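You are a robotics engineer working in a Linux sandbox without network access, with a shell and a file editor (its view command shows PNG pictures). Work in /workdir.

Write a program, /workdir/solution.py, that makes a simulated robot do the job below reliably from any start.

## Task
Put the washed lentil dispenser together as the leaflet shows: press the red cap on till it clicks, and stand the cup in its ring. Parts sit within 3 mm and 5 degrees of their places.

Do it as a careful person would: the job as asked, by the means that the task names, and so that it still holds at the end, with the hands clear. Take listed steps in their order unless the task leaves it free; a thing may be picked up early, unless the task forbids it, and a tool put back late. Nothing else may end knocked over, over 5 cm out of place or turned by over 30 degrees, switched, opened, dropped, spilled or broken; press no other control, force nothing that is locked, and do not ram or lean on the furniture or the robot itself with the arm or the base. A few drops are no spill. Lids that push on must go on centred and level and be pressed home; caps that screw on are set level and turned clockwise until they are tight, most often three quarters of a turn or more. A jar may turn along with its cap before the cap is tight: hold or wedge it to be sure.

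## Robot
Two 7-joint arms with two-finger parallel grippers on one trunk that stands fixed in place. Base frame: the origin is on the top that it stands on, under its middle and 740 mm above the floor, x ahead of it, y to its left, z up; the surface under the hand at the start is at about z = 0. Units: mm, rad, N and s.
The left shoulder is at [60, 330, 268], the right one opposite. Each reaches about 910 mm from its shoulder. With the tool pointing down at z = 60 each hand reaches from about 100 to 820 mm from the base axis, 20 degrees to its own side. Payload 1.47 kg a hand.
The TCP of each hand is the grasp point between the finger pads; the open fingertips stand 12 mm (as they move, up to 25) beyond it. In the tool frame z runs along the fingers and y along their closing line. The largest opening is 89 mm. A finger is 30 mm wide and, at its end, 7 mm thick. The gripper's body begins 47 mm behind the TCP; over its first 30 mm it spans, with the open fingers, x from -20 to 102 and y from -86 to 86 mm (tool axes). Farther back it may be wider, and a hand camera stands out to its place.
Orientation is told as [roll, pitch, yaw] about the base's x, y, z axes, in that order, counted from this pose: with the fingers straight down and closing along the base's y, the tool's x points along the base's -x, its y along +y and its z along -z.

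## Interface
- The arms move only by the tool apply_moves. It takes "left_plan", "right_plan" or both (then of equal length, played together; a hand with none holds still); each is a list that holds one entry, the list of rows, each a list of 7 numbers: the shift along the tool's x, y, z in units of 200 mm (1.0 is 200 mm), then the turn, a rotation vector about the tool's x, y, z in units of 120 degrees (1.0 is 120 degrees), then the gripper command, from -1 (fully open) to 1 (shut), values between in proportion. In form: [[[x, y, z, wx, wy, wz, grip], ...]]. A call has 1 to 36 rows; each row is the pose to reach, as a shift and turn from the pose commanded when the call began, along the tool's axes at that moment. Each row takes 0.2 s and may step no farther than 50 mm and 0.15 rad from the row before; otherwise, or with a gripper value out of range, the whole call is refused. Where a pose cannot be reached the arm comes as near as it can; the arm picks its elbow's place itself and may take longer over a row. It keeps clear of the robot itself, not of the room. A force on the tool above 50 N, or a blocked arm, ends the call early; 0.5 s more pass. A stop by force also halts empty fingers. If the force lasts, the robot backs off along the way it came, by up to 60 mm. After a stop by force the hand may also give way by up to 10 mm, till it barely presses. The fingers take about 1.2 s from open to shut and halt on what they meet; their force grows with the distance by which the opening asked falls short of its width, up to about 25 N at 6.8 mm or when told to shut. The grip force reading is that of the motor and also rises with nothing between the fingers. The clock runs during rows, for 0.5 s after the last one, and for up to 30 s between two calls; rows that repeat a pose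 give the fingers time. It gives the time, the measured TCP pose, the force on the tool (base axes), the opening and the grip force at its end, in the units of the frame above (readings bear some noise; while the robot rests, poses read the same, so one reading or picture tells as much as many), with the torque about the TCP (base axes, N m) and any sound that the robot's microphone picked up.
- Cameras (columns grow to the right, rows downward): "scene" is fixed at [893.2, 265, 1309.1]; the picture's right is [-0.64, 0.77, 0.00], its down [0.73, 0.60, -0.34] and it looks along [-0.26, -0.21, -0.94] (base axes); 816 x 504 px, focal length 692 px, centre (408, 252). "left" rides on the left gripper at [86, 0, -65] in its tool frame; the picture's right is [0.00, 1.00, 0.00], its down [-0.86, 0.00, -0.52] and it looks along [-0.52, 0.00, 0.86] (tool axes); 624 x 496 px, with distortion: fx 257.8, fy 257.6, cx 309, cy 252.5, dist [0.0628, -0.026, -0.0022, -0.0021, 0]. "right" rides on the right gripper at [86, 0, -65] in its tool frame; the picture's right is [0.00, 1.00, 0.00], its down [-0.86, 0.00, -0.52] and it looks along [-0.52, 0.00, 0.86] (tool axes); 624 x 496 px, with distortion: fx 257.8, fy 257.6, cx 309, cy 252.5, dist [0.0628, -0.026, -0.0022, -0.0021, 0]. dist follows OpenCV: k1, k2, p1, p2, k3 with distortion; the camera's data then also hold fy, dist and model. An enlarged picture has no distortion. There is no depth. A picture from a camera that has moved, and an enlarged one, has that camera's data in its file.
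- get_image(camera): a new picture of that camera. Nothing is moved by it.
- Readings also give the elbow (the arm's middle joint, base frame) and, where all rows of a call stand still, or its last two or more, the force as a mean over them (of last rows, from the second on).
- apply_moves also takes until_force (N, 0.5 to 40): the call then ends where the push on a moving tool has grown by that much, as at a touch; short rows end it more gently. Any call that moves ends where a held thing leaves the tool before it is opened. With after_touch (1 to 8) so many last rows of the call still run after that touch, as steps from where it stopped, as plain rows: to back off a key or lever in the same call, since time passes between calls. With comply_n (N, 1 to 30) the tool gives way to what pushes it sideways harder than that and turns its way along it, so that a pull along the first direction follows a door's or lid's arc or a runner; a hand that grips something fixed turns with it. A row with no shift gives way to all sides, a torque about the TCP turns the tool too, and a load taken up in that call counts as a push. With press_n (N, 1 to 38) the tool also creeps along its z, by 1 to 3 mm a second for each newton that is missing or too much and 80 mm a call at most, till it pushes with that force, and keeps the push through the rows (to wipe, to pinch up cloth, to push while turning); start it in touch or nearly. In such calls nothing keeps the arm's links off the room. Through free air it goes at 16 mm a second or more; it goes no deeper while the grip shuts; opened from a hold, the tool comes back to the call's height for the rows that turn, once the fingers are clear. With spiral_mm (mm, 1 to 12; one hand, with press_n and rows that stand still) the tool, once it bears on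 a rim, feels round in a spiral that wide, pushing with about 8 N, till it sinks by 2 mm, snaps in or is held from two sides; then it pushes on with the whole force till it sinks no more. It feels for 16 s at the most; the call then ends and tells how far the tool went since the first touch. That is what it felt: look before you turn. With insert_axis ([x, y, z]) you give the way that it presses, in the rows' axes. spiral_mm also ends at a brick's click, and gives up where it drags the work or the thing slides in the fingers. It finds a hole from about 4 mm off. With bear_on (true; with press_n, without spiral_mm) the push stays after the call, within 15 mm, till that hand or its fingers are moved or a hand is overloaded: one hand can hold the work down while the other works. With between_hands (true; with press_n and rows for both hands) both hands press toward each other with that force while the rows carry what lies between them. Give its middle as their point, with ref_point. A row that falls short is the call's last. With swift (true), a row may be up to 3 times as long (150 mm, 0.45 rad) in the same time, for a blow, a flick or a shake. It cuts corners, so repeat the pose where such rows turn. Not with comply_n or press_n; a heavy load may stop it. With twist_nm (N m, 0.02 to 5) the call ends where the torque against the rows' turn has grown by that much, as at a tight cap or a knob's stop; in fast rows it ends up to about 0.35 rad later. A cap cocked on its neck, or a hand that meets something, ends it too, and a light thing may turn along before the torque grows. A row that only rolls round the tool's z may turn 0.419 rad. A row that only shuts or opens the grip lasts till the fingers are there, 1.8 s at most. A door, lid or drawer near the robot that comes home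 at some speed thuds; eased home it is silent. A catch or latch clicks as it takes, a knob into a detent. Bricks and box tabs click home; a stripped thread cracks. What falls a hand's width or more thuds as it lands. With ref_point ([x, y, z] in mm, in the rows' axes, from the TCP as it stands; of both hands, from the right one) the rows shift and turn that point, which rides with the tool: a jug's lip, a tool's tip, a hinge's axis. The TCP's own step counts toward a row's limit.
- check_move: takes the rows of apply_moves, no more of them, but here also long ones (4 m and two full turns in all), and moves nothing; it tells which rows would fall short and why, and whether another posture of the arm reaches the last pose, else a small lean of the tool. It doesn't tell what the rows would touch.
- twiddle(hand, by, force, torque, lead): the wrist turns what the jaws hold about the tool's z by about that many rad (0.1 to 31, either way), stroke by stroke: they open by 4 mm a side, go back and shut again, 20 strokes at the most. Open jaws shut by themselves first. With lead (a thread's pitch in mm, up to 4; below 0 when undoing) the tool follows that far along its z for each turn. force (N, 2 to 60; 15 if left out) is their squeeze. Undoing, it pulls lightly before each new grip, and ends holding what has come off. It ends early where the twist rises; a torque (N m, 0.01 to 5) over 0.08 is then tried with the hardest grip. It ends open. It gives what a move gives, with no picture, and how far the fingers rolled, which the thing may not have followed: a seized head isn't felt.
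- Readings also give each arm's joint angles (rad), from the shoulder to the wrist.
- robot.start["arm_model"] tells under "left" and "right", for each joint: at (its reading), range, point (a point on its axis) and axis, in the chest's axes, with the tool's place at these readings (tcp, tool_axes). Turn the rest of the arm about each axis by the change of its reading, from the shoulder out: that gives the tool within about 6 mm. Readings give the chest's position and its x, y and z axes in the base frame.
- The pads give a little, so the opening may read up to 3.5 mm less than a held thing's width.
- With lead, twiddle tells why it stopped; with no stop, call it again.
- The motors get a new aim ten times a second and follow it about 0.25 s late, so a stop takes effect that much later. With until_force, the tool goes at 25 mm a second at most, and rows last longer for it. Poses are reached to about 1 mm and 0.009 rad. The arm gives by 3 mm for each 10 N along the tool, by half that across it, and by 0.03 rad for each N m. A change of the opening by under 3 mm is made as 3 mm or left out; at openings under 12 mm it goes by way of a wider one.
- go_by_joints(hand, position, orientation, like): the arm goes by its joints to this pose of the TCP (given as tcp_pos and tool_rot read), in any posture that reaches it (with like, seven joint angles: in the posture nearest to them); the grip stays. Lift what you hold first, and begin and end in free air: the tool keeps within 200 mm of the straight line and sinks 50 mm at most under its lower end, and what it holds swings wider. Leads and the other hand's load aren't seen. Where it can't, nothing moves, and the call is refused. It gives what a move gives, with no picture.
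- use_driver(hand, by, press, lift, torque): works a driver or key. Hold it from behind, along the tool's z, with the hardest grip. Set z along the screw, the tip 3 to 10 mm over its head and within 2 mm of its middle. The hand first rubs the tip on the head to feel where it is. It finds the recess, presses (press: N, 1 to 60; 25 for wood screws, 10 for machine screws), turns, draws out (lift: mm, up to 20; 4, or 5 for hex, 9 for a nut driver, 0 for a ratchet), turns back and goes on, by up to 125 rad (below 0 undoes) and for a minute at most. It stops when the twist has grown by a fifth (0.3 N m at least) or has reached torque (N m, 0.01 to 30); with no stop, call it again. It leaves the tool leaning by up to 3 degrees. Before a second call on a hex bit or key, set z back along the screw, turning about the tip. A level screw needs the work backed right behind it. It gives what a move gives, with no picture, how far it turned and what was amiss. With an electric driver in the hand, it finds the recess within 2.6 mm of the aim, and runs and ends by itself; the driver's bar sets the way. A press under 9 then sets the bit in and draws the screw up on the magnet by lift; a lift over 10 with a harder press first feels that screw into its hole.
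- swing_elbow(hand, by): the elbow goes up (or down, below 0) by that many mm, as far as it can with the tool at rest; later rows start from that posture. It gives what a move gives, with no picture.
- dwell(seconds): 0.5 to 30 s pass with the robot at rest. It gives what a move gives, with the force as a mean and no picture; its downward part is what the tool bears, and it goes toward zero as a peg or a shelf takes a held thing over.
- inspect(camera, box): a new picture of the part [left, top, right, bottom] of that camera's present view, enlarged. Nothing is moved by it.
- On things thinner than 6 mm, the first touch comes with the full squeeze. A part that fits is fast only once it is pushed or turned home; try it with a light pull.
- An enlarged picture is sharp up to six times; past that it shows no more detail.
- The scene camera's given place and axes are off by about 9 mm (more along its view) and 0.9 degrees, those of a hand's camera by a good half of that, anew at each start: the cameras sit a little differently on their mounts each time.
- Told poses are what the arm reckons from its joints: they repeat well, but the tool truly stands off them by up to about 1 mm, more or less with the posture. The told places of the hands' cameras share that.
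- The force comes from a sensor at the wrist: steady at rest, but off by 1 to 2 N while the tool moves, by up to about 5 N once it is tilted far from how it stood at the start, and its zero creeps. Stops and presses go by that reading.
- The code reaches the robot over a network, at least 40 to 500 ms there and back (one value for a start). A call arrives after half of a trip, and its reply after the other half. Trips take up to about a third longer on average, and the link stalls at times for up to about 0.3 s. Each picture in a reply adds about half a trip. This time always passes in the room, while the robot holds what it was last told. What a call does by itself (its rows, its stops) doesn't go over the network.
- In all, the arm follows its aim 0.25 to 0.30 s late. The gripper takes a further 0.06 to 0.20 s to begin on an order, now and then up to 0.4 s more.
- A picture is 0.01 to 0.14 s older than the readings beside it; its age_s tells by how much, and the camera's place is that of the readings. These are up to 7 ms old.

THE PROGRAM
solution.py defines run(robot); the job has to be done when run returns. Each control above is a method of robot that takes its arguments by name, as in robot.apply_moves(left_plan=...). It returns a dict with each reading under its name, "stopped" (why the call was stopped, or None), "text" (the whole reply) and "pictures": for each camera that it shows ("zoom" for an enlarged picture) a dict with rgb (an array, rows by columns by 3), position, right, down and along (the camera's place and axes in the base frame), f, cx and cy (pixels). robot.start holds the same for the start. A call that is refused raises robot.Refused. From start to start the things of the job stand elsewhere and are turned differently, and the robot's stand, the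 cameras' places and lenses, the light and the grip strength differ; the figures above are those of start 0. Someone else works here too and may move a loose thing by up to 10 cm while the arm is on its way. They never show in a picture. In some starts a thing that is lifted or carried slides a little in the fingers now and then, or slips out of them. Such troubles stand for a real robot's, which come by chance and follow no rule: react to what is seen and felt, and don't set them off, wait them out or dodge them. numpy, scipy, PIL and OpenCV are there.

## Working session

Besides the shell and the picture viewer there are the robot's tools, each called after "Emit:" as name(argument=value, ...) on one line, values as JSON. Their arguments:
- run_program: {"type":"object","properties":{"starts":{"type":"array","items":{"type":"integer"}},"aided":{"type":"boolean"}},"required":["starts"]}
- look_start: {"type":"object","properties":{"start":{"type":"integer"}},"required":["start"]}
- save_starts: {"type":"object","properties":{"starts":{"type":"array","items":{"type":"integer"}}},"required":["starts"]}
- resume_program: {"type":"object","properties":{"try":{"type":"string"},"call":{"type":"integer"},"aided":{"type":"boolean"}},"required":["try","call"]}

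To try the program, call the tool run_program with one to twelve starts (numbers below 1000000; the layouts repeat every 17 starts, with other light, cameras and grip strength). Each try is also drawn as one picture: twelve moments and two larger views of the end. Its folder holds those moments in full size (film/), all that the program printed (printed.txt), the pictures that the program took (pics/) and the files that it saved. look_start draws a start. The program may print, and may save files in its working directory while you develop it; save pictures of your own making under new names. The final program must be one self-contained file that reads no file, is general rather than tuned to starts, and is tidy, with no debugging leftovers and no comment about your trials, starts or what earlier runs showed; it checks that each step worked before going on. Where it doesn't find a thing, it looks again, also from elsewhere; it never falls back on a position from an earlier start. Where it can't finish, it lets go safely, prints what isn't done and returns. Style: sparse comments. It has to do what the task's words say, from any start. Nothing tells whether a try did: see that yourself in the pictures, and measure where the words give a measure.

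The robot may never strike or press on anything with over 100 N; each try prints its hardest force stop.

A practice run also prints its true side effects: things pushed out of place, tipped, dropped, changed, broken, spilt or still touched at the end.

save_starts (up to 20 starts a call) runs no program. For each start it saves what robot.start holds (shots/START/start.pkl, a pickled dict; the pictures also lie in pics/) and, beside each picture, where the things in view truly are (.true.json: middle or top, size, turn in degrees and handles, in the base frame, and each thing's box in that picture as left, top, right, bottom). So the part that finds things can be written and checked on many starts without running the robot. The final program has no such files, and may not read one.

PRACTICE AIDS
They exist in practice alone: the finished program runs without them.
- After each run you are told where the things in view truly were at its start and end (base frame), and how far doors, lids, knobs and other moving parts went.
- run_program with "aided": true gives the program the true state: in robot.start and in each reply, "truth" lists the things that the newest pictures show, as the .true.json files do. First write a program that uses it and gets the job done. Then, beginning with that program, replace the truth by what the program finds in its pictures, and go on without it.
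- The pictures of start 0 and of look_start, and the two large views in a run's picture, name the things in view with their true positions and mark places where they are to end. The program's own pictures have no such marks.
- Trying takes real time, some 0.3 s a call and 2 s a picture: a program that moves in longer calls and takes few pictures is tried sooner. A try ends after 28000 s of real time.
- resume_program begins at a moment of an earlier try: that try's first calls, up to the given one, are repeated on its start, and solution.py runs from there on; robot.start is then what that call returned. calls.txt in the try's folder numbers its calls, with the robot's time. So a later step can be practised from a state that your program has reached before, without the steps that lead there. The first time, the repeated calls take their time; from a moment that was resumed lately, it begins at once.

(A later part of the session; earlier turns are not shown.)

```bash
awk 'NR%4==0' /tmp/mon.txt | cut -c1-120; cd /workdir; for r in 17 27; do echo == $r; awk '/STATE.*lid/{f=1} f' runs/036_start$r/log.txt | grep -E 'PLAN|blocked|entered|PRINT|confirm|review|HEARD|held|slides' | cut -c1-150 | head -60; done
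```

```text
21:04:13 1770 20/0 16/0 4/0 3/0 293/13 16/0 4/0 3/0 292/16 16/0 4/0 3/0 293/14 16/0 4/0 3/0 294/14 16/0 4/0 3/0 289/11 1
21:08:13 1514 20/0 16/0 4/0 3/0 243/12 16/0 4/0 3/0 238/13 16/0 4/0 3/0 242/15 16/0 4/0 3/0 297/13 16/0 4/0 3/0 232/15 1
21:12:13 1555 20/0 16/0 4/0 3/0 244/16 16/0 4/0 3/0 273/12 16/0 4/0 3/0 242/27 16/0 4/0 3/0 298/15 16/0 4/0 3/0 233/19 1
21:16:14 1563 20/0 16/0 4/0 3/0 244/13 16/0 4/0 3/0 273/10 16/0 4/0 3/0 242/33 16/0 4/0 3/0 298/15 16/0 4/0 3/0 233/21 1
21:20:14 1444 20/0 16/0 4/0 3/0 301/12 16/0 4/0 3/0 274/14 16/0 4/0 3/0 298/13 16/0 4/0 3/0 262/19 16/0 4/0 3/0 256/20
21:24:14 1455 20/0 16/0 4/0 3/0 302/11 16/0 4/0 3/0 274/13 16/0 4/0 3/0 298/12 16/0 4/0 3/0 262/19 16/0 4/0 3/0 268/18
21:28:14 1213 20/0 16/0 4/0 3/0 274/13 16/0 4/0 3/0 298/11 16/0 4/0 3/0 262/18 16/0 4/0 3/0 268/17
21:32:14 814 20/0 16/0 4/0 3/0 274/13 16/0 4/0 3/0 298/10 16/0
21:36:14 789 20/0 16/0 4/0 3/0 251/13 16/0 4/0 3/0 293/10
21:40:15 348 20/0 16/0
== 17
534 PLAN cup left cost 2.0 grip [  0.  -76.3  58.8] z [ 0.   0.4 -0.9] lean 25 DOWN None
557 see cup held q 0.72 seen 0.17 d -0.8,-1.3,1|0.3,0,0.1 err -0.9,0.9,0 y -6.0/-6 t 1.0/0
557 slides 0.74 0.71 0.12 0.65 0.55 0.18 0.70 0.00 0.17 0.32 0.53 0.09 -> err -0.9,0.9,0 y -6.0/-6 t 1.0/0
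561 see cup held q 0.64 seen 0.13 d -0.8,-0.4,0.4|0.1,-0.1,0.3 err -2.5,-0.3,0.3 y 115.1/115 t 0.1/1
566 see cup held q 0.70 seen 0.14 d 0.1,-0.2,0|0,0.1,0.1 err -2.4,-0.5,0.3 y 114.6/115 t 0.3/1
569 see cup held q 0.69 seen 0.13 d 0.9,0.7,0.6|-0.1,0.1,-0.1 err -1.7,-0.4,1.1 y 114.5/115 t 0.4/1
574 see cup held q 0.71 seen 0.15 d 1.2,0.3,0.2|0,0.1,0 err -0.1,0.7,2.1 y 114.6/115 t 0.5/1
579 see cup held q 0.69 seen 0.13 d 0.2,0.1,0.7|0.1,0,0 err -0.5,0.8,1.8 y 114.5/115 t 0.3/1
584 blocked cup [0.4 0.  3.2]
587 see cup held q 0.70 seen 0.15 d -0.7,-0.5,-0.9|0.2,-1,0 err -1.4,0,1.6 y 114.6/115 t 1.0/1
592 see cup held q 0.65 seen 0.13 d 0.4,0.5,1|-0.3,0.7,0.1 err -0.6,0.9,1.8 y 114.7/115 t 1.2/1
597 see cup held q 0.70 seen 0.13 d 0.5,0.3,0.6|-0.3,0.5,0.2 err 0.7,0.4,2.9 y 114.7/115 t 0.7/1
602 blocked cup [ 0.1 -0.2  3.7]
605 see cup held q 0.67 seen 0.13 d 0.1,0.2,0.1|0.3,0,-0.3 err 0.5,0.8,2.3 y 114.5/115 t 0.4/1
610 blocked cup [ 1.6 -0.6  3.5]
613 see cup held q 0.65 seen 0.13 d -0.2,-0.2,0.2|0,0.1,0.1 err -0.2,0.3,2.5 y 114.6/115 t 0.1/1
618 see cup held q 0.68 seen 0.13 d 0,-0.2,0.3|0.1,0.1,0 err 0.7,0.4,3.2 y 114.5/115 t 0.5/0
623 blocked cup [-1.4 -0.5  4. ]
626 see cup held q 0.68 seen 0.13 d 0,0.6,-0.1|0.1,0.1,0 err 0.7,0.9,2.6 y 115.1/115 t 0.3/1
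631 see cup held q 0.65 seen 0.13 d 0,-0.1,0|0.1,-0.2,-0.1 err 0.2,0.5,2.9 y 114.6/115 t 0.2/1
636 blocked cup [ 0.7 -0.   3.9]
639 see cup held q 0.62 seen 0.14 d -1.3,-0.8,-1.5|0,-0.5,0.2 err -1.6,0.6,1.5 y 114.7/115 t 0.5/0
642 see cup held q 0.64 seen 0.12 d 0.6,0,0.8|-0.2,0.5,0 err -0.3,0.8,2.7 y 114.8/115 t 0.6/0
647 see cup held q 0.66 seen 0.13 d 0.5,0.3,0.4|0,0,0.2 err 0.4,0.9,2.4 y 114.9/115 t 0.2/1
652 blocked cup [-0.  -1.4  3.5]
653 PRINT Setback: the cup does not go in.
679 PLAN cup left cost 1.9 grip [  0.  -67.8  52.5] z [ 0.   0.5 -0.9] lean 30 DOWN None
702 see cup held q 0.62 seen 0.32 d 0.3,-1.3,0.2|0.1,0.2,-0.3 err -1.6,-0.3,0.1 y -113.9/-114 t 0.5/0
702 slides 0.64 0.85 0.29 0.62 0.62 0.22 0.58 0.87 0.29 0.40 0.47 0.19 -> err -1.6,-0.3,0.1 y -113.9/-114 t 0.5/0
706 see cup held q 0.69 seen 0.21 d -1.6,-2,0.3|0,-0.1,-0.2 err -2.4,-1.3,0.8 y 114.6/115 t 0.2/0
711 see cup held q 0.64 seen 0.21 d -0.6,-0.4,-0.3|-0.3,-0.1,0.1 err -3.4,-1.3,0.2 y 115.0/115 t 0.4/0
714 see cup held q 0.67 seen 0.21 d 0.1,0.2,0.5|0.2,0.2,0.1 err -3,-0.2,1.2 y 114.7/115 t 0.5/1
719 entered cup [-0.2  0.6  2. ]
726 confirm cup 0,0.5,1.4|0.3,0.1,-0.1
742 review stand q 0.55 seen 0.96 1.9,1.1,-1|0.1,-0.3,0.1 0.2,-2.1,-1|-0.3,0,0.1
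742 review tray q 0.39 seen 0.80 -0.4,0.9,-0.8|2.4,1.5,0.2 1,-8.3,13.6|1.6,-2,-0.1
742 review housing q 0.59 seen 1.11 0.2,0,0.7|0,0.1,0.1 -0.1,2.8,89|0,0.1,-0.6
742 review wheel q 0.07 seen 0.18 0.4,1.6,0.7|-0.1,0.2,1.2 2.8,1.9,136.6|-4.4,-0.2,1.1
742 review axle q 0.48 seen 0.46 -0.5,0.1,0.8|0.3,0.2,-0.6 27.4,3,136.8|0.1,-0.3,-0.4
742 review cap q 0.52 seen 1.65 0.2,-0.6,-0.9|0,0,-0.7 -28.7,3.2,135.5|-0.5,-0.1,-0.6
742 review hopper q 0.42 seen 0.82 0,-1.5,-2.4|-0.7,0.6,-0.3 -0.8,3.4,156.8|0,0,-1.1
742 review sieve q 0.55 seen 0.27 0.7,-1.2,2.3|0.7,0.5,0.2 -1.8,3.6,233.8|0,-1.2,-0.5
742 review lid q 0.51 seen 2.15 0.4,0.5,0.2|1.1,0.2,0.2 -1.9,3.4,247.8|-0.2,-0.4,-0.5
742 review cup q 0.52 seen 0.43 -0.3,0.1,-0.4|-1.2,0,0 0.3,3.8,17|0.8,1.2,-0.1
744 PRINT The dispenser is put together.
== 27
475 PLAN cup left cost 1.3 grip [  0.  -60.   54.6] z [ 0.  0. -1.] lean 13 DOWN [ 556.9 -209.5    9. ]
498 see cup held q 0.69 seen 0.53 d -0.4,0.5,-0.2|0.5,0,-0.6 err -1,-0.9,-0.6 y 7.5/8 t 13.0/13
498 slides 0.71 0.29 0.42 0.70 0.24 0.41 0.34 0.29 0.24 0.45 0.17 0.28 -> err -1,-0.9,-0.6 y 7.5/8 t 13.0/13
502 see cup held q 0.74 seen 0.44 d 0.2,-0.5,0.3|0.8,0,0.4 err -1.4,-0.9,0.1 y -97.9/-98 t 0.7/1
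509 PLAN cup left cost 1.9 grip [  0.  -76.3  58.8] z [ 0.   0.4 -0.9] lean 25 DOWN None
531 see cup held q 0.67 seen 0.25 d -2.3,0.1,1|-0.3,0.3,0.8 err -0.5,-1.2,0.6 y -96.2/-97 t 0.4/0
531 slides 0.68 0.58 0.23 0.66 0.67 0.18 0.67 0.43 0.42 0.68 0.68 0.16 -> err -0.5,-1.2,0.6 y -96.2/-97 t 0.4/0
535 see cup held q 0.66 seen 0.17 d -0.8,-1,1.1|0.9,0.4,-0.6 err -0.8,-1.2,1.1 y 18.0/18 t 0.8/0
540 see cup held q 0.62 seen 0.21 d -0.5,0.9,-1.8|-1.7,-0.1,-0.4 err -1.2,0.5,0.7 y 18.5/19 t 1.8/1
543 see cup held q 0.52 seen 0.18 d 0.4,-1.4,0.5|-0.2,0,0.1 err -1.2,-0.6,0.1 y 18.6/19 t 0.2/1
548 see cup held q 0.54 seen 0.18 d 0.5,-1.5,1.5|1.1,0.6,0.3 err -0.4,-3.4,2 y 19.0/19 t 1.4/1
553 see cup held q 0.55 seen 0.18 d 0.1,-1.2,0.9|0.2,-0.1,0.2 err 0.7,-4.5,2 y 18.2/18 t 0.4/1
558 blocked cup [-0.5 -1.3  4.5]
561 see cup held q 0.58 seen 0.20 d 0.3,-0.5,0|0,0,-0.1 err 0.3,-4.7,2.4 y 18.6/19 t 0.4/1
566 see cup held q 0.56 seen 0.20 d 0.2,-0.1,0.2|-0.1,0.2,-0.1 err 0.9,-4.7,2.3 y 18.6/19 t 0.6/1
571 blocked cup [-0.8 -2.   5. ]
574 see cup held q 0.62 seen 0.18 d 0.2,-0.1,0.4|0.1,-0.1,0 err 0.4,-5.5,3.4 y 18.5/18 t 0.2/1
579 see cup held q 0.57 seen 0.18 d -0.3,0.1,0|0.2,0.1,0 err 0.7,-4.6,2.5 y 18.5/18 t 0.2/1
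584 blocked cup [ 0.8 -2.   5.2]
587 see cup held q 0.57 seen 0.20 d -0.5,0,0|-0.1,0.2,0 err 0.7,-4.5,2.6 y 18.6/19 t 0.1/1
592 see cup held q 0.58 seen 0.18 d -0.1,0,0.2|-0.1,0,0.1 err 0.1,-5,2.6 y 18.6/19 t 0.3/1
597 blocked cup [-0.8 -1.8  5.6]
600 see cup held q 0.57 seen 0.18 d 0.3,-0.1,-0.1|0,0.1,-0.1 err 0.3,-5.3,2.6 y 18.6/19 t 0.7/0
605 blocked cup [1.1 0.5 8.8]
608 see cup held q 0.60 seen 0.16 d 0,0.2,0.4|0.1,-0.1,0 err 0.4,-4.3,3.4 y 18.1/18 t 0.7/2
613 see cup held q 0.57 seen 0.18 d 0.1,0,-0.3|0,0.1,0 err 0.3,-4.9,3.1 y 18.1/18 t 0.4/1
618 blocked cup [-0.3 -2.   5.1]
619 PRINT Setback: the cup does not go in.
644 PLAN cup left cost 2.0 grip [  0.  -76.3  58.8] z [ 0.   0.4 -0.9] lean 25 DOWN None
665 see cup held q 0.66 seen 0.30 d -2.3,0.4,1.2|0.9,0,0.6 err -0.4,-0.4,0 y -85.6/-86 t 1.1/0
665 slides 0.67 0.55 0.15 0.66 0.57 0.15 0.66 0.41 0.26 0.65 0.43 0.12 -> err -0.4,-0.4,0 y -85.6/-86 t 1.1/0
670 see cup held q 0.62 seen 0.20 d -1,-0.6,0.8|0.3,-0.9,-0.2 err -1.3,-0.1,0.8 y 18.2/19 t 1.0/1
675 see cup held q 0.60 seen 0.18 d -0.2,0.7,-0.8|-0.8,-0.2,0 err -0.8,0.6,0 y 18.7/19 t 0.5/0
678 see cup held q 0.51 seen 0.18 d 0.1,-2.1,1.2|0.8,0.4,0.6 err -0.9,-1.5,0.7 y 19.3/19 t 1.5/1
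683 see cup held q 0.53 seen 0.21 d 0.2,-1.8,1.3|0.2,0.2,0.1 err -0.7,-3.8,1.8 y 18.5/18 t 0.5/1
688 see cup held q 0.50 seen 0.18 d 0.6,-0.6,0.4|-0.1,-0.2,0.1 err 0.6,-4.3,2.8 y 18.7/18 t 0.4/1
693 blocked cup [-0.1 -1.2  4.1]
696 see cup held q 0.52 seen 0.20 d -0.1,0.3,0.6|2.5,0.8,0.1 err 0.8,-5.1,2.5 y 18.3/18 t 3.1/0
701 see cup held q 0.51 seen 0.22 d 0,-0.1,0.9|2.3,0.8,-0.1 err 0.6,-6.4,1.7 y 18.2/18 t 2.4/3
706 see cup held q 0.56 seen 0.23 d 0.5,-0.4,-0.1|-0.4,-0.3,0.1 err 1,-5.6,2.8 y 18.8/18 t 0.6/5
711 blocked cup [-0.  -0.6  7.7]
714 see cup held q 0.55 seen 0.23 d -0.3,-0.2,0.4|0.7,0.3,-0.1 err 1.2,-6.7,2.7 y 18.3/18 t 1.5/4
719 see cup held q 0.55 seen 0.23 d 0,0.1,-0.3|-0.3,-0.1,0 err 0.7,-6.4,1.8 y 18.2/18 t 0.1/6
724 blocked cup [ 0.9 -0.6  8.1]
727 see cup held q 0.54 seen 0.21 d 0.3,0.2,0.5|-0.1,0.1,-0.1 err 0.6,-5.7,2.9 y 18.3/18 t 0.6/5
732 see cup held q 0.51 seen 0.23 d -0.1,-0.2,-0.2|0,-0.1,0 err 0.9,-6.6,2.2 y 18.6/19 t 0.3/5
737 blocked cup [-1.1 -1.1  8.1]
740 see cup held q 0.51 seen 0.21 d -0.2,0.3,0.1|-0.3,-0.1,0 err 0.5,-5.7,2.8 y 18.2/18 t 0.2/5
744 see cup held q 0.50 seen 0.21 d 0.3,-0.3,0.6|1,0.1,0.2 err 1.3,-6.3,2.4 y 18.5/18 t 1.3/5
749 see cup held q 0.50 seen 0.22 d 0.1,-0.1,0.2|0.4,0.1,0 err 1.7,-7.3,2.4 y 18.2/18 t 0.6/6
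752 blocked cup [-0.6 -0.9  9.8]
755 see cup held q 0.51 seen 0.21 d -0.2,0,0|-0.3,0.1,-0.2 err 1.1,-6.4,3.3 y 18.1/18 t 0.3/6
760 see cup held q 0.54 seen 0.23 d -0.1,-0.2,-0.7|-1,-0.2,0.1 err 0.9,-6.2,2.2 y 18.1/18 t 0.3/5
765 blocked cup [-0.3 -1.3  7.2]
766 PRINT Setback: the cup does not go in.
791 PLAN cup right cost 1.9 grip [  0.  -76.3  58.8] z [ 0.   0.4 -0.9] lean 25 DOWN None
813 see cup held q 0.62 seen 0.20 d -1.2,-0.1,0.2|0.2,0,0.2 err 0.8,-0.1,0.3 y -107.2/-107 t 0.3/0
813 slides 0.62 0.62 0.18 0.44 0.55 0.16 0.60 0.54 0.20 0.39 0.47 0.19 -> err 0.8,-0.1,0.3 y -107.2/-107 t 0.3/0
818 see cup held q 0.64 seen 0.20 d -0.1,0.7,-0.3|0.3,0.3,-0.1 err -0.3,1.4,0.2 y 18.8/19 t 0.7/0
823 see cup held q 0.60 seen 0.20 d 0.5,-0.1,0.2|-0.1,-0.2,0 err -0.1,2.2,0.8 y 18.4/18 t 0.1/0
```

View /workdir/runs/036_start17/film.png

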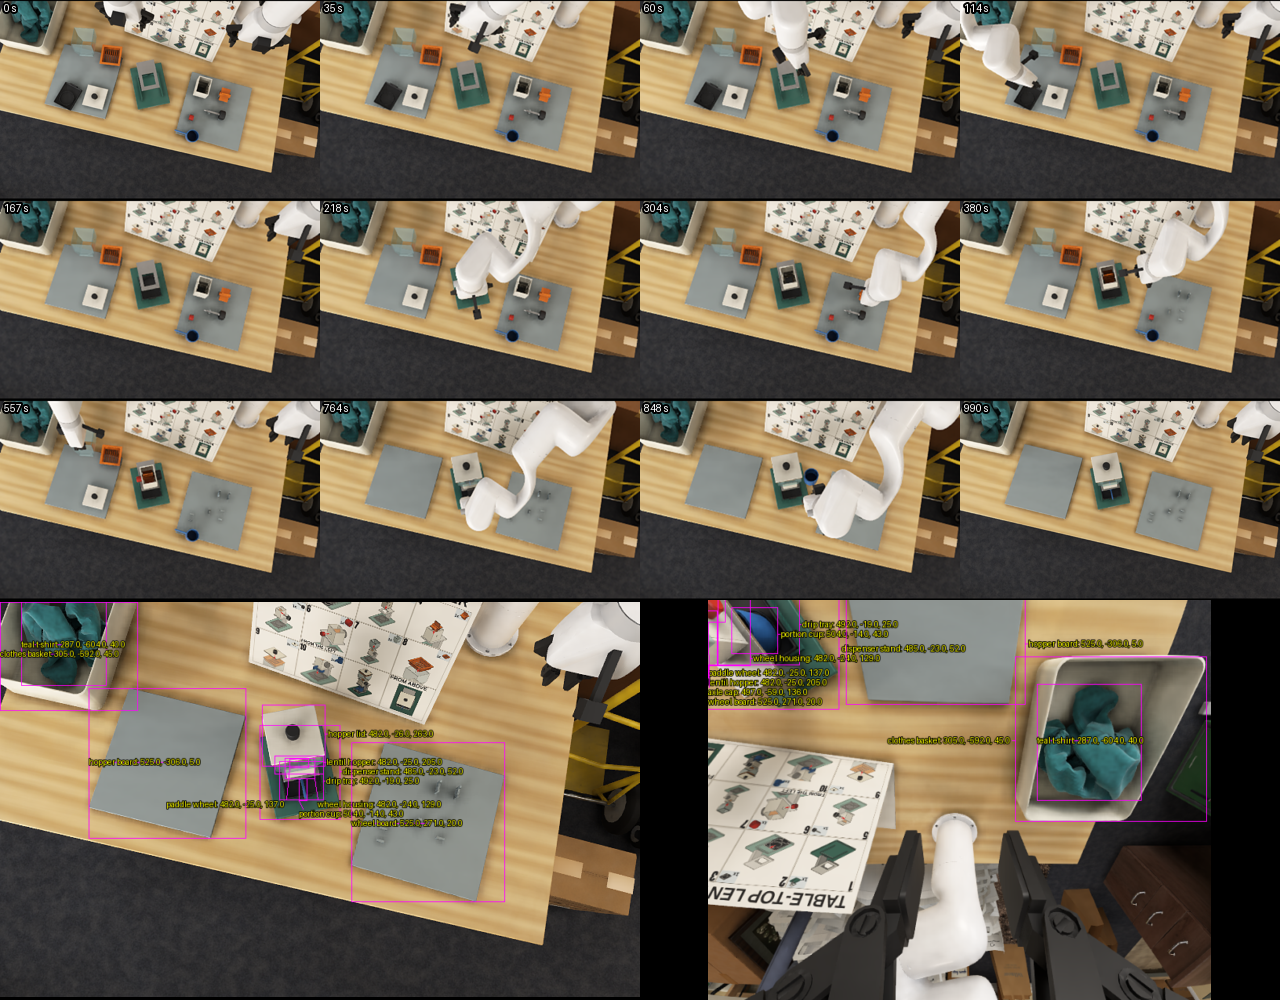

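```bash
cd /workdir; for r in 21 22 23; do echo == $r; awk '/STATE.*lid/{f=1} f' runs/036_start$r/log.txt | grep -E 'PLAN|blocked|entered|PRINT|confirm|review|HEARD|held|STOP' | cut -c1-140 | head -42; done
```

```text
== 21
833 PLAN cup left cost 0.7 grip [  0.  -60.   54.6] z [ 0.  0. -1.] lean 1 DOWN [ 436.1 -185.5    0. ]
856 see cup held q 0.70 seen 0.48 d -0.4,-0.7,0|0.3,-0.3,0.1 err -0.5,0.2,0.5 y -109.7/-110 t 1.6/0
861 see cup held q 0.73 seen 0.48 d -0.1,0,0.4|-0.4,0.5,-0.3 err 0.1,0.3,0.3 y -132.5/-132 t 0.5/0
868 PLAN cup right cost 0.7 grip [  0.  -60.   54.6] z [ 0.  0. -1.] lean 0 DOWN [ 499.7 -324.     9. ]
892 see cup held q 0.68 seen 0.54 d 0.6,0.5,0.1|-0.2,0.2,-0.7 err -0.3,0.6,-0.3 y -132.9/-132 t 1.9/1
895 see cup held q 0.68 seen 0.54 d -0.3,0.2,-0.4|-0.1,-0.2,0.3 err 0.3,0.1,-0.8 y 149.2/150 t 1.7/2
901 PLAN cup right cost 0.7 grip [  0.  -60.   54.6] z [ 0.  0. -1.] lean 0 DOWN [ 551.5 -348.5    9. ]
921 see cup held q 0.60 seen 0.57 d -0.2,0.6,1|-0.3,-0.6,-0.1 err -0.7,-0.4,-0.4 y 150.8/151 t 1.3/1
925 see cup held q 0.60 seen 0.58 d -0.3,0.4,0.3|0.2,-0.2,-0.2 err -0.2,0.4,-1.1 y 36.8/37 t 0.4/1
932 PLAN cup right cost 0.7 grip [  0.  -60.   54.6] z [ 0.  0. -1.] lean 0 DOWN [ 547.9 -389.     9. ]
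950   move right 6 {} -> 587.5,-396.9,118.2 F -0.1,1,-0.9 gap 0.0 stopped in row 2 (right hand): the held thing left the tool; the commanded
950   STOP apply_moves stopped in row 2 (right hand): the held thing left the tool; the commanded pose is now the measured one
950 PRINT Setback: the right hand fell short: stopped in row 2 (right hand): the held thing left the tool; the commanded pose is now the mea
960 PLAN cup right cost 0.7 grip [  0.  -60.   54.6] z [ 0.  0. -1.] lean 1 DOWN [ 459.9 -315.3    9. ]
981 see cup held q 0.59 seen 0.57 d 0.4,-0.1,0|-0.2,0.6,-0.6 err 0.2,-0.1,-1.2 y 34.1/34 t 2.6/2
984 see cup held q 0.60 seen 0.57 d -0.3,0.1,0|-0.1,0.1,0.3 err -0.3,0.7,-1.1 y 30.2/30 t 0.5/2
990 PLAN cup right cost 0.7 grip [  0.  -60.   54.6] z [ 0.  0. -1.] lean 0 DOWN [ 458.7 -303.8    9. ]
1008   move right 6 {} -> 490.6,-368.1,171.6 F -0.1,1,-0.4 gap 0.0 stopped in row 5 (right hand): the held thing left the tool; the commande
1008   STOP apply_moves stopped in row 5 (right hand): the held thing left the tool; the commanded pose is now the measured one
1008 PRINT Setback: the right hand fell short: stopped in row 5 (right hand): the held thing left the tool; the commanded pose is now the me
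1017 PLAN cup right cost 0.7 grip [  0.  -60.   54.6] z [ 0.  0. -1.] lean 1 DOWN [404.5 -10.8   0. ]
1038 see cup held q 0.60 seen 0.65 d 0,-0.1,0.7|0.2,1.5,-0.9 err 0,0,-0.5 y 3.8/5 t 2.8/3
1042 see cup held q 0.74 seen 0.48 d -0.1,0.1,-4.2|2.4,1.4,0.7 err -0.1,-0.8,-0.8 y -149.9/-149 t 2.4/4
1048 PLAN cup right cost 0.7 grip [  0.  -60.   54.6] z [ 0.  0. -1.] lean 0 DOWN [ 490.3 -375.6    9. ]
1068 see cup held q 0.63 seen 0.58 d -0.2,0,-0.4|0,0.2,-0.9 err -0.4,0.1,-0.6 y -149.4/-149 t 1.1/0
1072 see cup held q 0.71 seen 0.45 d 0.5,0.8,-5.4|2.4,-1.9,0.1 err 0.2,-0.2,-0.5 y 136.9/138 t 4.9/5
1078 PLAN cup right cost 0.7 grip [  0.  -60.   54.6] z [ 0.  0. -1.] lean 0 DOWN [ 397.5 -109.5    0. ]
1098 see cup held q 0.58 seen 0.58 d 0.4,-0.1,-0.1|0.4,0.2,-0.7 err -0.2,-0.5,-0.9 y 137.1/138 t 2.3/1
1102 see cup held q 0.57 seen 0.58 d -0.3,0.1,0.3|0,0,-0.5 err -0.3,-0.8,-0.7 y -172.5/-171 t 0.7/1
1108 PLAN cup right cost 0.7 grip [  0.  -60.   54.6] z [ 0.  0. -1.] lean 0 DOWN [ 566.5 -393.8    9. ]
1128 see cup held q 0.57 seen 0.57 d -0.5,0.1,-0.2|-0.1,0,-1 err -0.4,-0.5,-0.2 y -171.6/-171 t 1.9/1
1132 see cup held q 0.59 seen 0.65 d 0,0.3,-0.5|-0.1,-0.1,0 err 0.4,0.3,-0.4 y 156.8/158 t 0.5/0
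1133   move right 4 {} -> 587.9,-337.7,94.1 F -0.3,0.6,-0.7 gap 0.0 stopped in row 4 (right hand): the held thing left the tool; the command
1133   STOP apply_moves stopped in row 4 (right hand): the held thing left the tool; the commanded pose is now the measured one
1133 PRINT Setback: the right hand fell short: stopped in row 4 (right hand): the held thing left the tool; the commanded pose is now the me
1144 PLAN cup right cost 0.7 grip [  0.  -60.   54.6] z [ 0.  0. -1.] lean 0 DOWN [386.7  -3.8   0. ]
1165 see cup held q 0.59 seen 0.58 d 0.3,-0.2,0.6|-0.1,-0.2,0.5 err -0.6,-0.1,-0.5 y 157.7/158 t 1.7/1
1166   STOP go_by_joints stopped (right hand): the held thing left the tool; the commanded pose is now the measured one
1166 PRINT Setback: the right arm was stopped: stopped (right hand): the held thing left the tool; the commanded pose is now the measured on
1197 PRINT Setback: the cup lies so that no grip takes it to its seat.
1198 PRINT Not fitted: cup.
== 22
527 PLAN cup left cost 2.4 grip [  0.  -67.8  52.5] z [ 0.   0.5 -0.9] lean 30 DOWN [ 496.3 -318.9    9. ]
551 see cup held q 0.60 seen 0.25 d 1.1,2,0.4|-0.9,0.5,-0.4 err -2,0.7,0.7 y 88.9/89 t 1.3/1
555 see cup held q 0.67 seen 0.26 d -0.1,1.6,0.8|-0.6,0.1,-0.2 err 1,-0.7,0.8 y -165.6/-165 t 1.0/0
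561 PLAN cup right cost 0.7 grip [  0.  -60.   54.6] z [ 0.  0. -1.] lean 0 DOWN [ 461.3 -298.     9. ]
585 see cup held q 0.68 seen 0.61 d -0.6,0.2,-0.3|0.1,0,-0.7 err 0.6,0.1,-0.3 y -166.5/-166 t 0.2/0
588 see cup held q 0.70 seen 0.60 d -0.5,-0.1,0.2|0,0.3,0.3 err -0.3,-0.2,0 y 162.7/163 t 0.0/0
594 PLAN cup right cost 0.7 grip [  0.  -60.   54.6] z [ 0.  0. -1.] lean 0 DOWN [ 568.2 -298.2    9. ]
614 see cup held q 0.75 seen 0.60 d -0.1,-0.3,-0.4|-0.1,0,0.4 err -0.3,0.3,0.2 y 163.4/164 t 0.3/0
617 see cup held q 0.72 seen 0.59 d -0.2,0.3,0.1|0,0.1,0.3 err -0.7,-0.2,0 y -168.9/-169 t 0.3/0
623 PLAN cup right cost 0.7 grip [  0.  -60.   54.6] z [ 0.  0. -1.] lean 0 DOWN [ 464.1 -356.3    9. ]
643 see cup held q 0.67 seen 0.60 d 0.3,0.1,0.1|-0.1,0.6,0.1 err -0.1,-0.3,-0.2 y -169.0/-169 t 0.7/0
646 see cup held q 0.68 seen 0.60 d 0.1,-0.2,-0.1|0,0,-0.1 err -0.2,0.4,0.2 y -158.6/-158 t 0.7/1
652 PLAN cup right cost 0.8 grip [  0.  -60.   54.6] z [ 0.  0. -1.] lean 0 DOWN [ 598.8 -361.7    9. ]
672 see cup held q 0.68 seen 0.60 d 0,0.1,-0.4|-0.1,0.4,-0.1 err -0.2,0.1,-0.3 y -158.3/-158 t 0.4/1
675 see cup held q 0.68 seen 0.62 d -0.3,-0.4,1.1|0,0.2,-0.8 err 0.4,-0.4,-0.5 y -175.9/-175 t 0.2/0
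682 PLAN cup right cost 0.8 grip [  0.  -60.   54.6] z [ 0.  0. -1.] lean 0 DOWN [ 524.4 -294.4    9. ]
702 see cup held q 0.67 seen 0.63 d -0.5,-0.4,-0.4|-0.1,0.4,-0.8 err 0.2,0.2,-0.7 y -175.1/-174 t 0.5/1
705 see cup held q 0.71 seen 0.63 d 0.4,-0.3,-0.2|-0.1,0.4,0 err 0.5,0.2,-0.5 y -172.9/-172 t 0.3/0
711 PLAN cup right cost 0.7 grip [  0.  -60.   54.6] z [ 0.  0. -1.] lean 0 DOWN [ 625.1 -213.1    9. ]
731 see cup held q 0.71 seen 0.63 d 0.4,0.2,0|-0.2,0.5,-0.6 err 0.5,0.6,-0.3 y -171.8/-171 t 0.7/0
734 see cup held q 0.73 seen 0.63 d 0,-0.3,0|-0.1,0,-0.3 err -0.2,0.9,-0.4 y -99.4/-98 t 0.8/1
740 PLAN cup right cost 0.7 grip [  0.  -60.   54.6] z [ 0.  0. -1.] lean 0 DOWN [ 590.  -256.9    9. ]
760 see cup held q 0.69 seen 0.60 d 0.1,-0.2,0.3|-0.3,0,0.4 err 0.2,-0.1,-0.3 y -97.1/-97 t 0.6/1
763 see cup held q 0.67 seen 0.60 d 0,-0.2,0.3|-0.1,0.2,-0.6 err -0.3,-0.3,0.1 y -168.8/-169 t 0.2/0
769 PLAN cup right cost 0.7 grip [  0.  -60.   54.6] z [ 0.  0. -1.] lean 0 DOWN [ 467.4 -341.4    9. ]
789 see cup held q 0.70 seen 0.61 d 0.1,-0.2,0.7|-0.2,0.3,-0.6 err 0,-0.2,-0.3 y -169.5/-169 t 0.4/0
792 see cup held q 0.72 seen 0.62 d 0.4,0.1,-0.3|-0.1,0,-0.2 err 0,0.7,0.1 y -178.1/-177 t 0.2/0
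799 PLAN cup right cost 0.7 grip [  0.  -60.   54.6] z [ 0.  0. -1.] lean 0 DOWN [ 552.2 -194.9    9. ]
819 see cup held q 0.71 seen 0.62 d -0.9,0,-0.5|-0.1,0.2,-1.2 err 0.1,0,-0.6 y -177.2/-176 t 0.3/0
822 see cup held q 0.67 seen 0.60 d -0.2,-0.3,0|-0.7,-0.1,0.9 err -0.7,-0.7,-0.2 y -51.9/-51 t 0.7/0
828 PLAN cup right cost 0.7 grip [  0.  -60.   54.6] z [ 0.  0. -1.] lean 1 DOWN [ 450.1 -303.3    9. ]
848 see cup held q 0.69 seen 0.60 d 0.9,-0.1,-0.3|-0.5,-0.4,0 err -0.2,-0.3,0 y -50.3/-50 t 0.7/1
851 see cup held q 0.75 seen 0.62 d 0.3,0.4,-0.3|-0.3,0.2,-0.6 err 0.4,-0.4,-0.3 y 168.6/170 t 0.2/0
858 PLAN cup right cost 0.7 grip [  0.  -60.   54.6] z [ 0.  0. -1.] lean 0 DOWN [ 459.  -341.2    9. ]
878 see cup held q 0.73 seen 0.63 d 0,0,0.2|0,0.1,-0.5 err 0.3,0.2,0.1 y 169.1/170 t 0.6/0
881 see cup held q 0.70 seen 0.62 d -0.3,0.1,0.3|0.1,0,-0.1 err -0.2,0.5,-0.6 y -173.3/-172 t 0.3/0
888 PRINT Not fitted: cup.
== 23
553 PLAN cup left cost 3.4 grip [-0.5  0.9 48.6] z [ 0.  -0.1 -1. ] lean 4 DOWN [ 456.6 -234.6    9. ]
564 PRINT Setback: the cup is not where it should be.
585 PLAN cup left cost 3.5 grip [  0.  -74.7  59.4] z [ 0.   0.3 -0.9] lean 20 DOWN [ 498.5 -341.3    9. ]
607 see cup held q 0.74 seen 0.54 d 0.3,-0.1,-0.4|0,-0.4,-0.3 err 1.1,0.4,-1 y 84.6/85 t 0.6/0
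611 see cup held q 0.77 seen 0.53 d 1.5,0.1,-0.2|0,0.3,-0.1 err 0.2,-0.8,-0.7 y -134.6/-135 t 1.5/1
624 PLAN cup right cost 1.9 grip [  0.  -76.3  58.8] z [ 0.   0.4 -0.9] lean 25 DOWN None
648 see cup held q 0.58 seen 0.20 d -1.2,0.7,-0.1|0.2,0,0.1 err 1.5,-1.9,0.1 y -133.9/-134 t 0.5/0
652 see cup held q 0.66 seen 0.20 d 0.5,-0.2,-1.4|2.4,2.1,0 err 0.1,-1.6,0.1 y -137.2/-137 t 3.2/3
657 see cup held q 0.70 seen 0.19 d 0.3,-0.9,-0.3|0.1,0,-0.2 err 0.6,-1.4,0 y -137.7/-138 t 0.3/1
660 see cup held q 0.61 seen 0.21 d 0.1,0.1,0.1|-0.5,-0.2,0.2 err 0.6,-1.3,0.4 y -137.5/-138 t 0.8/1
665 see cup held q 0.66 seen 0.19 d -0.7,0.8,0.1|1.5,1.4,0 err 0.4,-1.4,1.7 y -137.6/-138 t 1.9/0
670 see cup held q 0.65 seen 0.18 d -0.2,0.1,0|0,0.2,0.1 err 0.7,-1.5,1.1 y -137.5/-138 t 0.4/2
675 blocked cup [-0.5 -0.6  3.1]
678 see cup held q 0.68 seen 0.19 d -0.5,-0.1,0.1|0,0.2,0 err 0.1,-1.8,1.2 y -137.6/-138 t 0.4/2
683 see cup held q 0.66 seen 0.20 d 0.2,0.3,0.1|-0.3,-0.3,0 err 0.2,-1.3,1.2 y -137.5/-138 t 0.8/3
688 see cup held q 0.65 seen 0.19 d 0.2,0,0.1|0.2,0.2,0.1 err 0.5,-1.5,1.7 y -137.5/-138 t 0.8/2
693 blocked cup [-0.3  0.2  3.1]
696 see cup held q 0.68 seen 0.19 d -0.1,-0.4,0|-0.4,-0.2,-0.2 err 0.6,-1.5,1.5 y -138.2/-138 t 0.3/2
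701 see cup held q 0.63 seen 0.19 d 0.6,-0.3,0.1|-1.1,-0.7,0.2 err 0.8,-0.9,0.3 y -137.4/-138 t 1.6/2
706 see cup held q 0.65 seen 0.20 d 0,-0.3,-0.1|-0.2,0.2,0.1 err 0.1,-1.4,0.6 y -137.3/-138 t 0.6/1
711 entered cup [0.8 0.  2.5]
721 confirm cup 1.3,0,3.8|-2.6,-0.1,0
721 confirm SETBACK the cup is not home
721 PRINT Setback: the cup is not home.
741 see cup held q 0.60 seen 0.21 d 0.4,-0.6,0.7|-0.1,-0.2,0.2 err 0.8,-1.4,1.1 y -138.1/-138 t 0.4/0
747 see cup held q 0.59 seen 0.21 d -0.2,-0.7,-1.5|1,1.4,0 err 0,-1,0.8 y -137.6/-138 t 1.8/1
753 see cup held q 0.65 seen 0.21 d 0.2,0,0|-0.3,0,-0.2 err 1.1,-1.3,-0.1 y -137.8/-138 t 0.7/1
758 entered cup [ 0.2 -0.7  2.2]
768 confirm cup 1,0.6,3|0.6,0.3,-0.6
768 confirm SETBACK the cup is not home
768 PRINT Setback: the cup is not home.
788 see cup held q 0.69 seen 0.19 d -0.2,0.1,1.1|-0.5,-0.5,0.2 err -0.3,-0.6,1.7 y -138.3/-139 t 0.3/0
794 see cup held q 0.69 seen 0.20 d 0.2,0.3,-0.6|1.7,1.4,0 err 0.2,-1.4,1.2 y -137.3/-137 t 2.1/0
799 see cup held q 0.66 seen 0.21 d 0.2,-0.3,-0.3|-1.2,-0.8,0.1 err 0.3,-0.8,0.9 y -137.7/-138 t 1.9/2
804 blocked cup [-0.4 -0.1  2.8]
807 see cup held q 0.64 seen 0.21 d 0.4,-0.2,-0.2|-0.2,0.1,-0.1 err 1.2,-1.6,0.4 y -137.3/-138 t 0.6/0
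812 see cup held q 0.66 seen 0.20 d -0.2,-0.3,0.2|0,0.1,0.1 err 0.3,-1.1,1 y -137.4/-138 t 0.9/1
817 blocked cup [-0.3 -1.   2.9]
820 see cup held q 0.66 seen 0.23 d -1.9,2.4,-2.8|2.1,1.4,0 err -0.2,-1,1.2 y -137.6/-138 t 2.0/3
825 see cup held q 0.72 seen 0.21 d 0.1,0.3,-1.4|1.8,1.4,0 err 0.6,-1.6,1.5 y -137.6/-138 t 2.0/0
830 see cup held q 0.72 seen 0.21 d 0.2,-0.5,-0.2|0.2,-0.1,0 err 0.3,-1.8,1.6 y -137.7/-138 t 0.3/2
835 blocked cup [ 0.4 -0.1  2.9]
```

```bash
cd /workdir; W=140 dev/lg 036_start24 56 182 'blocked|entered|PRINT|stand|held|until|HEARD|confirm|STOP|PLAN' | head -60
```

```text
62 PLAN tray right cost 3.0 grip [  0.  -53.7  35.8] z [ 0.   0.2 -1. ] lean 9 DOWN None
76   move right 12 {'until_force': 6} -> 524.8,-457.2,44.5 F 0.2,-0.4,-0.2 gap 49.9 
83 see tray held q 0.53 seen 0.59 d 0,0,-0.6|0.1,0.3,-0.2 err 0.4,-0.2,-0.4 y -94.4/-94 t 0.1/0
87 see tray held q 0.53 seen 0.58 d 1,-0.2,-0.4|-0.2,-0.2,0.1 err 0.6,0.6,-0.2 y -142.9/-143 t 0.3/0
88 see stand  q 0.59 seen 0.02 d 0.3,0.3,0.1|0,0,-0.1 err 0.4,0.3,-0.8 y -143.3/-143 t 0.1/0
91 see tray held q 0.57 seen 0.58 d 0,0.1,0.2|0.2,0.3,-0.1 err 0.2,0.5,0 y -143.4/-143 t 0.2/0
91 see stand  q 0.62 seen 0.02 d 0.3,0.2,0|0,0,0.1 err 0.4,0.3,-0.8 y -143.1/-143 t 0.1/0
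94 see tray held q 0.15 seen 0.58 d 1.2,-2,3.7|-0.8,0.3,-0.3 err 5.8,-6.3,-22.8 y -143.2/-143 t 0.6/33
95 see stand  q 0.00 seen 0.00 d 0,0,0|0,0,0 err 0.1,0.1,-0.9 y -143.1/-143 t 0.1/0
96   move right 5 {'until_force': 7} -> 442.1,22.3,63.4 F -1,-1.1,0.1 gap 31.9 
100 see tray held q 0.30 seen 0.48 d -0.1,-0.8,1.3|-1.8,-0.6,-1 err -3.3,0.7,-5.1 y -143.8/-145 t 2.1/5
100 see stand  q 0.51 seen 0.02 d 0,0,0.3|0,0,0.2 err 0.1,0.1,-0.6 y -143.0/-143 t 0.1/0
101   move right 1 {'until_force': 7} -> 442.8,20.9,63.8 F -1.2,-0.8,0.2 gap 31.9 
105 see tray held q 0.62 seen 0.41 d 4.3,-0.8,5.1|-2.2,-3.6,-0.7 err 0.1,0.2,-0.1 y -144.0/-144 t 3.9/4
105 see stand  q 0.78 seen 0.01 d -0.6,-0.1,0.1|0,0,0.3 err -0.5,0,-0.8 y -142.9/-143 t 0.1/0
106   move right 1 {'until_force': 7} -> 440.1,20.4,61.6 F -1,-1.3,0.5 gap 31.9 
109   move right 4 {'until_force': 5} -> 440.1,21,51.5 F -1.1,-1.3,0.5 gap 31.9 
110   move right 16 {'until_force': 7, 'comply_n': 3} -> 451.4,4.9,50.9 F -1.9,-0.3,0.6 gap 31.9 stopped in row 8 (right hand): the force on
111   move right 11 {'until_force': 7, 'comply_n': 3} -> 451.4,3.8,50.4 F -1.4,-1.2,0.7 gap 31.9 stopped in row 3 (right hand): the force on
111 blocked tray [  0.5 -49.9   1.2]
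114 see tray held q 0.61 seen 0.41 d 0,-0.2,-0.3|-0.2,0.1,0.1 err 0,-0.2,0.1 y -142.8/-143 t 0.5/1
114 see stand  q 0.68 seen 0.02 d -0.1,0,0.3|0,0,0.1 err -0.1,0.1,-0.6 y -143.1/-143 t 0.1/0
119 see tray held q 0.61 seen 0.41 d 0,0.1,-0.1|0.1,0.1,0 err -0.3,0,0.4 y -143.2/-143 t 0.5/1
119 see stand  q 0.62 seen 0.02 d -0.3,0.4,0.4|0,0,0.2 err -0.2,0.4,-0.5 y -142.9/-143 t 0.1/0
121   move right 4 {'until_force': 5} -> 439.9,20.7,51.9 F -1.3,-1,0.8 gap 31.9 
122   move right 16 {'until_force': 7, 'comply_n': 3} -> 451.4,4.1,50.9 F -1.8,-0.4,0.3 gap 31.9 stopped in row 8 (right hand): the force on
123   move right 11 {'until_force': 7, 'comply_n': 3} -> 451,3.4,50.2 F -1.6,-0.9,0.2 gap 31.9 stopped in row 4 (right hand): the force on t
123 blocked tray [  1.3 -49.6   0.8]
126 see tray held q 0.60 seen 0.41 d -0.3,0.2,0|0,0.1,0 err 0.4,0.5,0.2 y -143.0/-143 t 0.5/0
126 see stand  q 0.62 seen 0.02 d -0.4,0.2,0.4|0,0,0.3 err -0.3,0.3,-0.5 y -142.8/-143 t 0.1/0
131 see tray held q 0.61 seen 0.41 d 0.2,-0.1,-0.4|0.1,0.1,-0.1 err -0.3,0.2,-0.1 y -143.0/-143 t 0.4/1
131 see stand  q 0.71 seen 0.02 d -0.2,0.2,0.3|0,0,0.3 err -0.1,0.3,-0.6 y -142.8/-143 t 0.1/0
135   move right 4 {'until_force': 5} -> 439.1,19.8,53.6 F -2.2,-0.4,3.2 gap 31.9 
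136   move right 16 {'until_force': 7, 'comply_n': 3} -> 448.9,5.4,53.3 F -1.9,0.1,1.2 gap 31.9 stopped in row 8 (right hand): the force on 
137   move right 12 {'until_force': 7, 'comply_n': 3} -> 448.5,4.6,53.4 F -2,-0.4,1.2 gap 31.9 stopped in row 3 (right hand): the force on t
137 blocked tray [  2.9 -51.9   3.9]
140 see tray held q 0.59 seen 0.36 d 0.2,-0.3,2.6|-2.1,-1.7,-0.2 err 0.3,0.1,-0.3 y -143.7/-144 t 2.9/2
140 see stand  q 0.62 seen 0.02 d -0.1,-0.1,0.3|0,0,0.1 err 0,0,-0.6 y -143.0/-143 t 0.1/0
141   move right 1 {'until_force': 7} -> 441.7,20.4,60.9 F -1.1,-0.8,0.3 gap 31.9 
145 see tray held q 0.57 seen 0.36 d 0.3,-0.2,-0.2|-0.1,0.2,0.1 err 0.4,0.6,-0.3 y -143.1/-143 t 0.4/1
145 see stand  q 0.50 seen 0.02 d -0.1,0,0.4|0,0,0 err 0,0,-0.5 y -143.2/-143 t 0.1/0
149   move right 3 {'until_force': 5} -> 442.5,20.3,55.4 F -1.5,-0.3,3.5 gap 31.9 
150   move right 16 {'until_force': 7, 'comply_n': 3} -> 452.5,5.5,54.3 F -1.7,-0.7,0.7 gap 31.9 stopped in row 8 (right hand): the force on
151   move right 11 {'until_force': 7, 'comply_n': 3} -> 452.3,5.1,54.1 F -1.5,-0.3,0.4 gap 31.9 stopped in row 3 (right hand): the force on
151 blocked tray [ -1.9 -51.4   4.6]
154 see tray held q 0.57 seen 0.35 d -0.1,-0.2,1.1|-0.8,-1,-0.1 err 0.2,-0.1,-0.2 y -142.9/-143 t 0.5/0
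154 see stand  q 0.58 seen 0.01 d -0.7,-0.5,0.1|0,0,1 err -0.6,0.5,-0.8 y -142.1/-143 t 0.1/0
159 see tray held q 0.56 seen 0.35 d -0.1,0,-0.1|0.1,0,0.1 err -0.4,-0.1,-0.5 y -142.8/-143 t 0.3/1
159 see stand  q 0.44 seen 0.02 d -0.3,-0.2,0.4|0,0,0.1 err -0.2,0.9,-0.5 y -143.1/-143 t 0.1/0
163   move right 4 {'until_force': 5} -> 442.6,19.2,53.4 F -2.1,-0.9,4.1 gap 31.9 
164   move right 16 {'until_force': 7, 'comply_n': 3} -> 453,4.7,53.5 F -2.1,-1.2,1 gap 31.9 stopped in row 8 (right hand): the force on the
165   move right 11 {'until_force': 7, 'comply_n': 3} -> 452.5,3.6,53 F -1.9,-0.4,1 gap 31.9 stopped in row 4 (right hand): the force on the
165 blocked tray [ -1.1 -50.4   4.2]
168 see tray held q 0.58 seen 0.39 d 0.2,0.2,1.2|-1,-1,0 err 0,0.1,0.2 y -143.1/-143 t 1.7/1
168 see stand  q 0.54 seen 0.01 d -0.5,-0.3,0|0,0,0.9 err -0.4,0.7,-0.8 y -142.2/-143 t 0.1/0
173 see tray held q 0.56 seen 0.38 d -0.2,-0.1,-0.1|0,0.1,0.2 err -0.6,0.6,0.3 y -142.9/-143 t 0.6/1
173 see stand  q 0.35 seen 0.01 d 0.1,0.1,0|0,0,-0.2 err 0.2,1.2,-0.8 y -143.3/-143 t 0.1/0
177   move right 4 {'until_force': 5} -> 441.2,19.5,51.1 F -1.2,-1.3,0.3 gap 31.9 
178   move right 16 {'until_force': 7, 'comply_n': 3} -> 453.3,2.4,51.5 F -2.9,-0.9,0.9 gap 31.9 stopped in row 8 (right hand): the force on
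179   move right 11 {'until_force': 7, 'comply_n': 3} -> 452.9,1.9,51.1 F -2.8,-1.1,0.2 gap 31.9 stopped in row 3 (right hand): the force on
```

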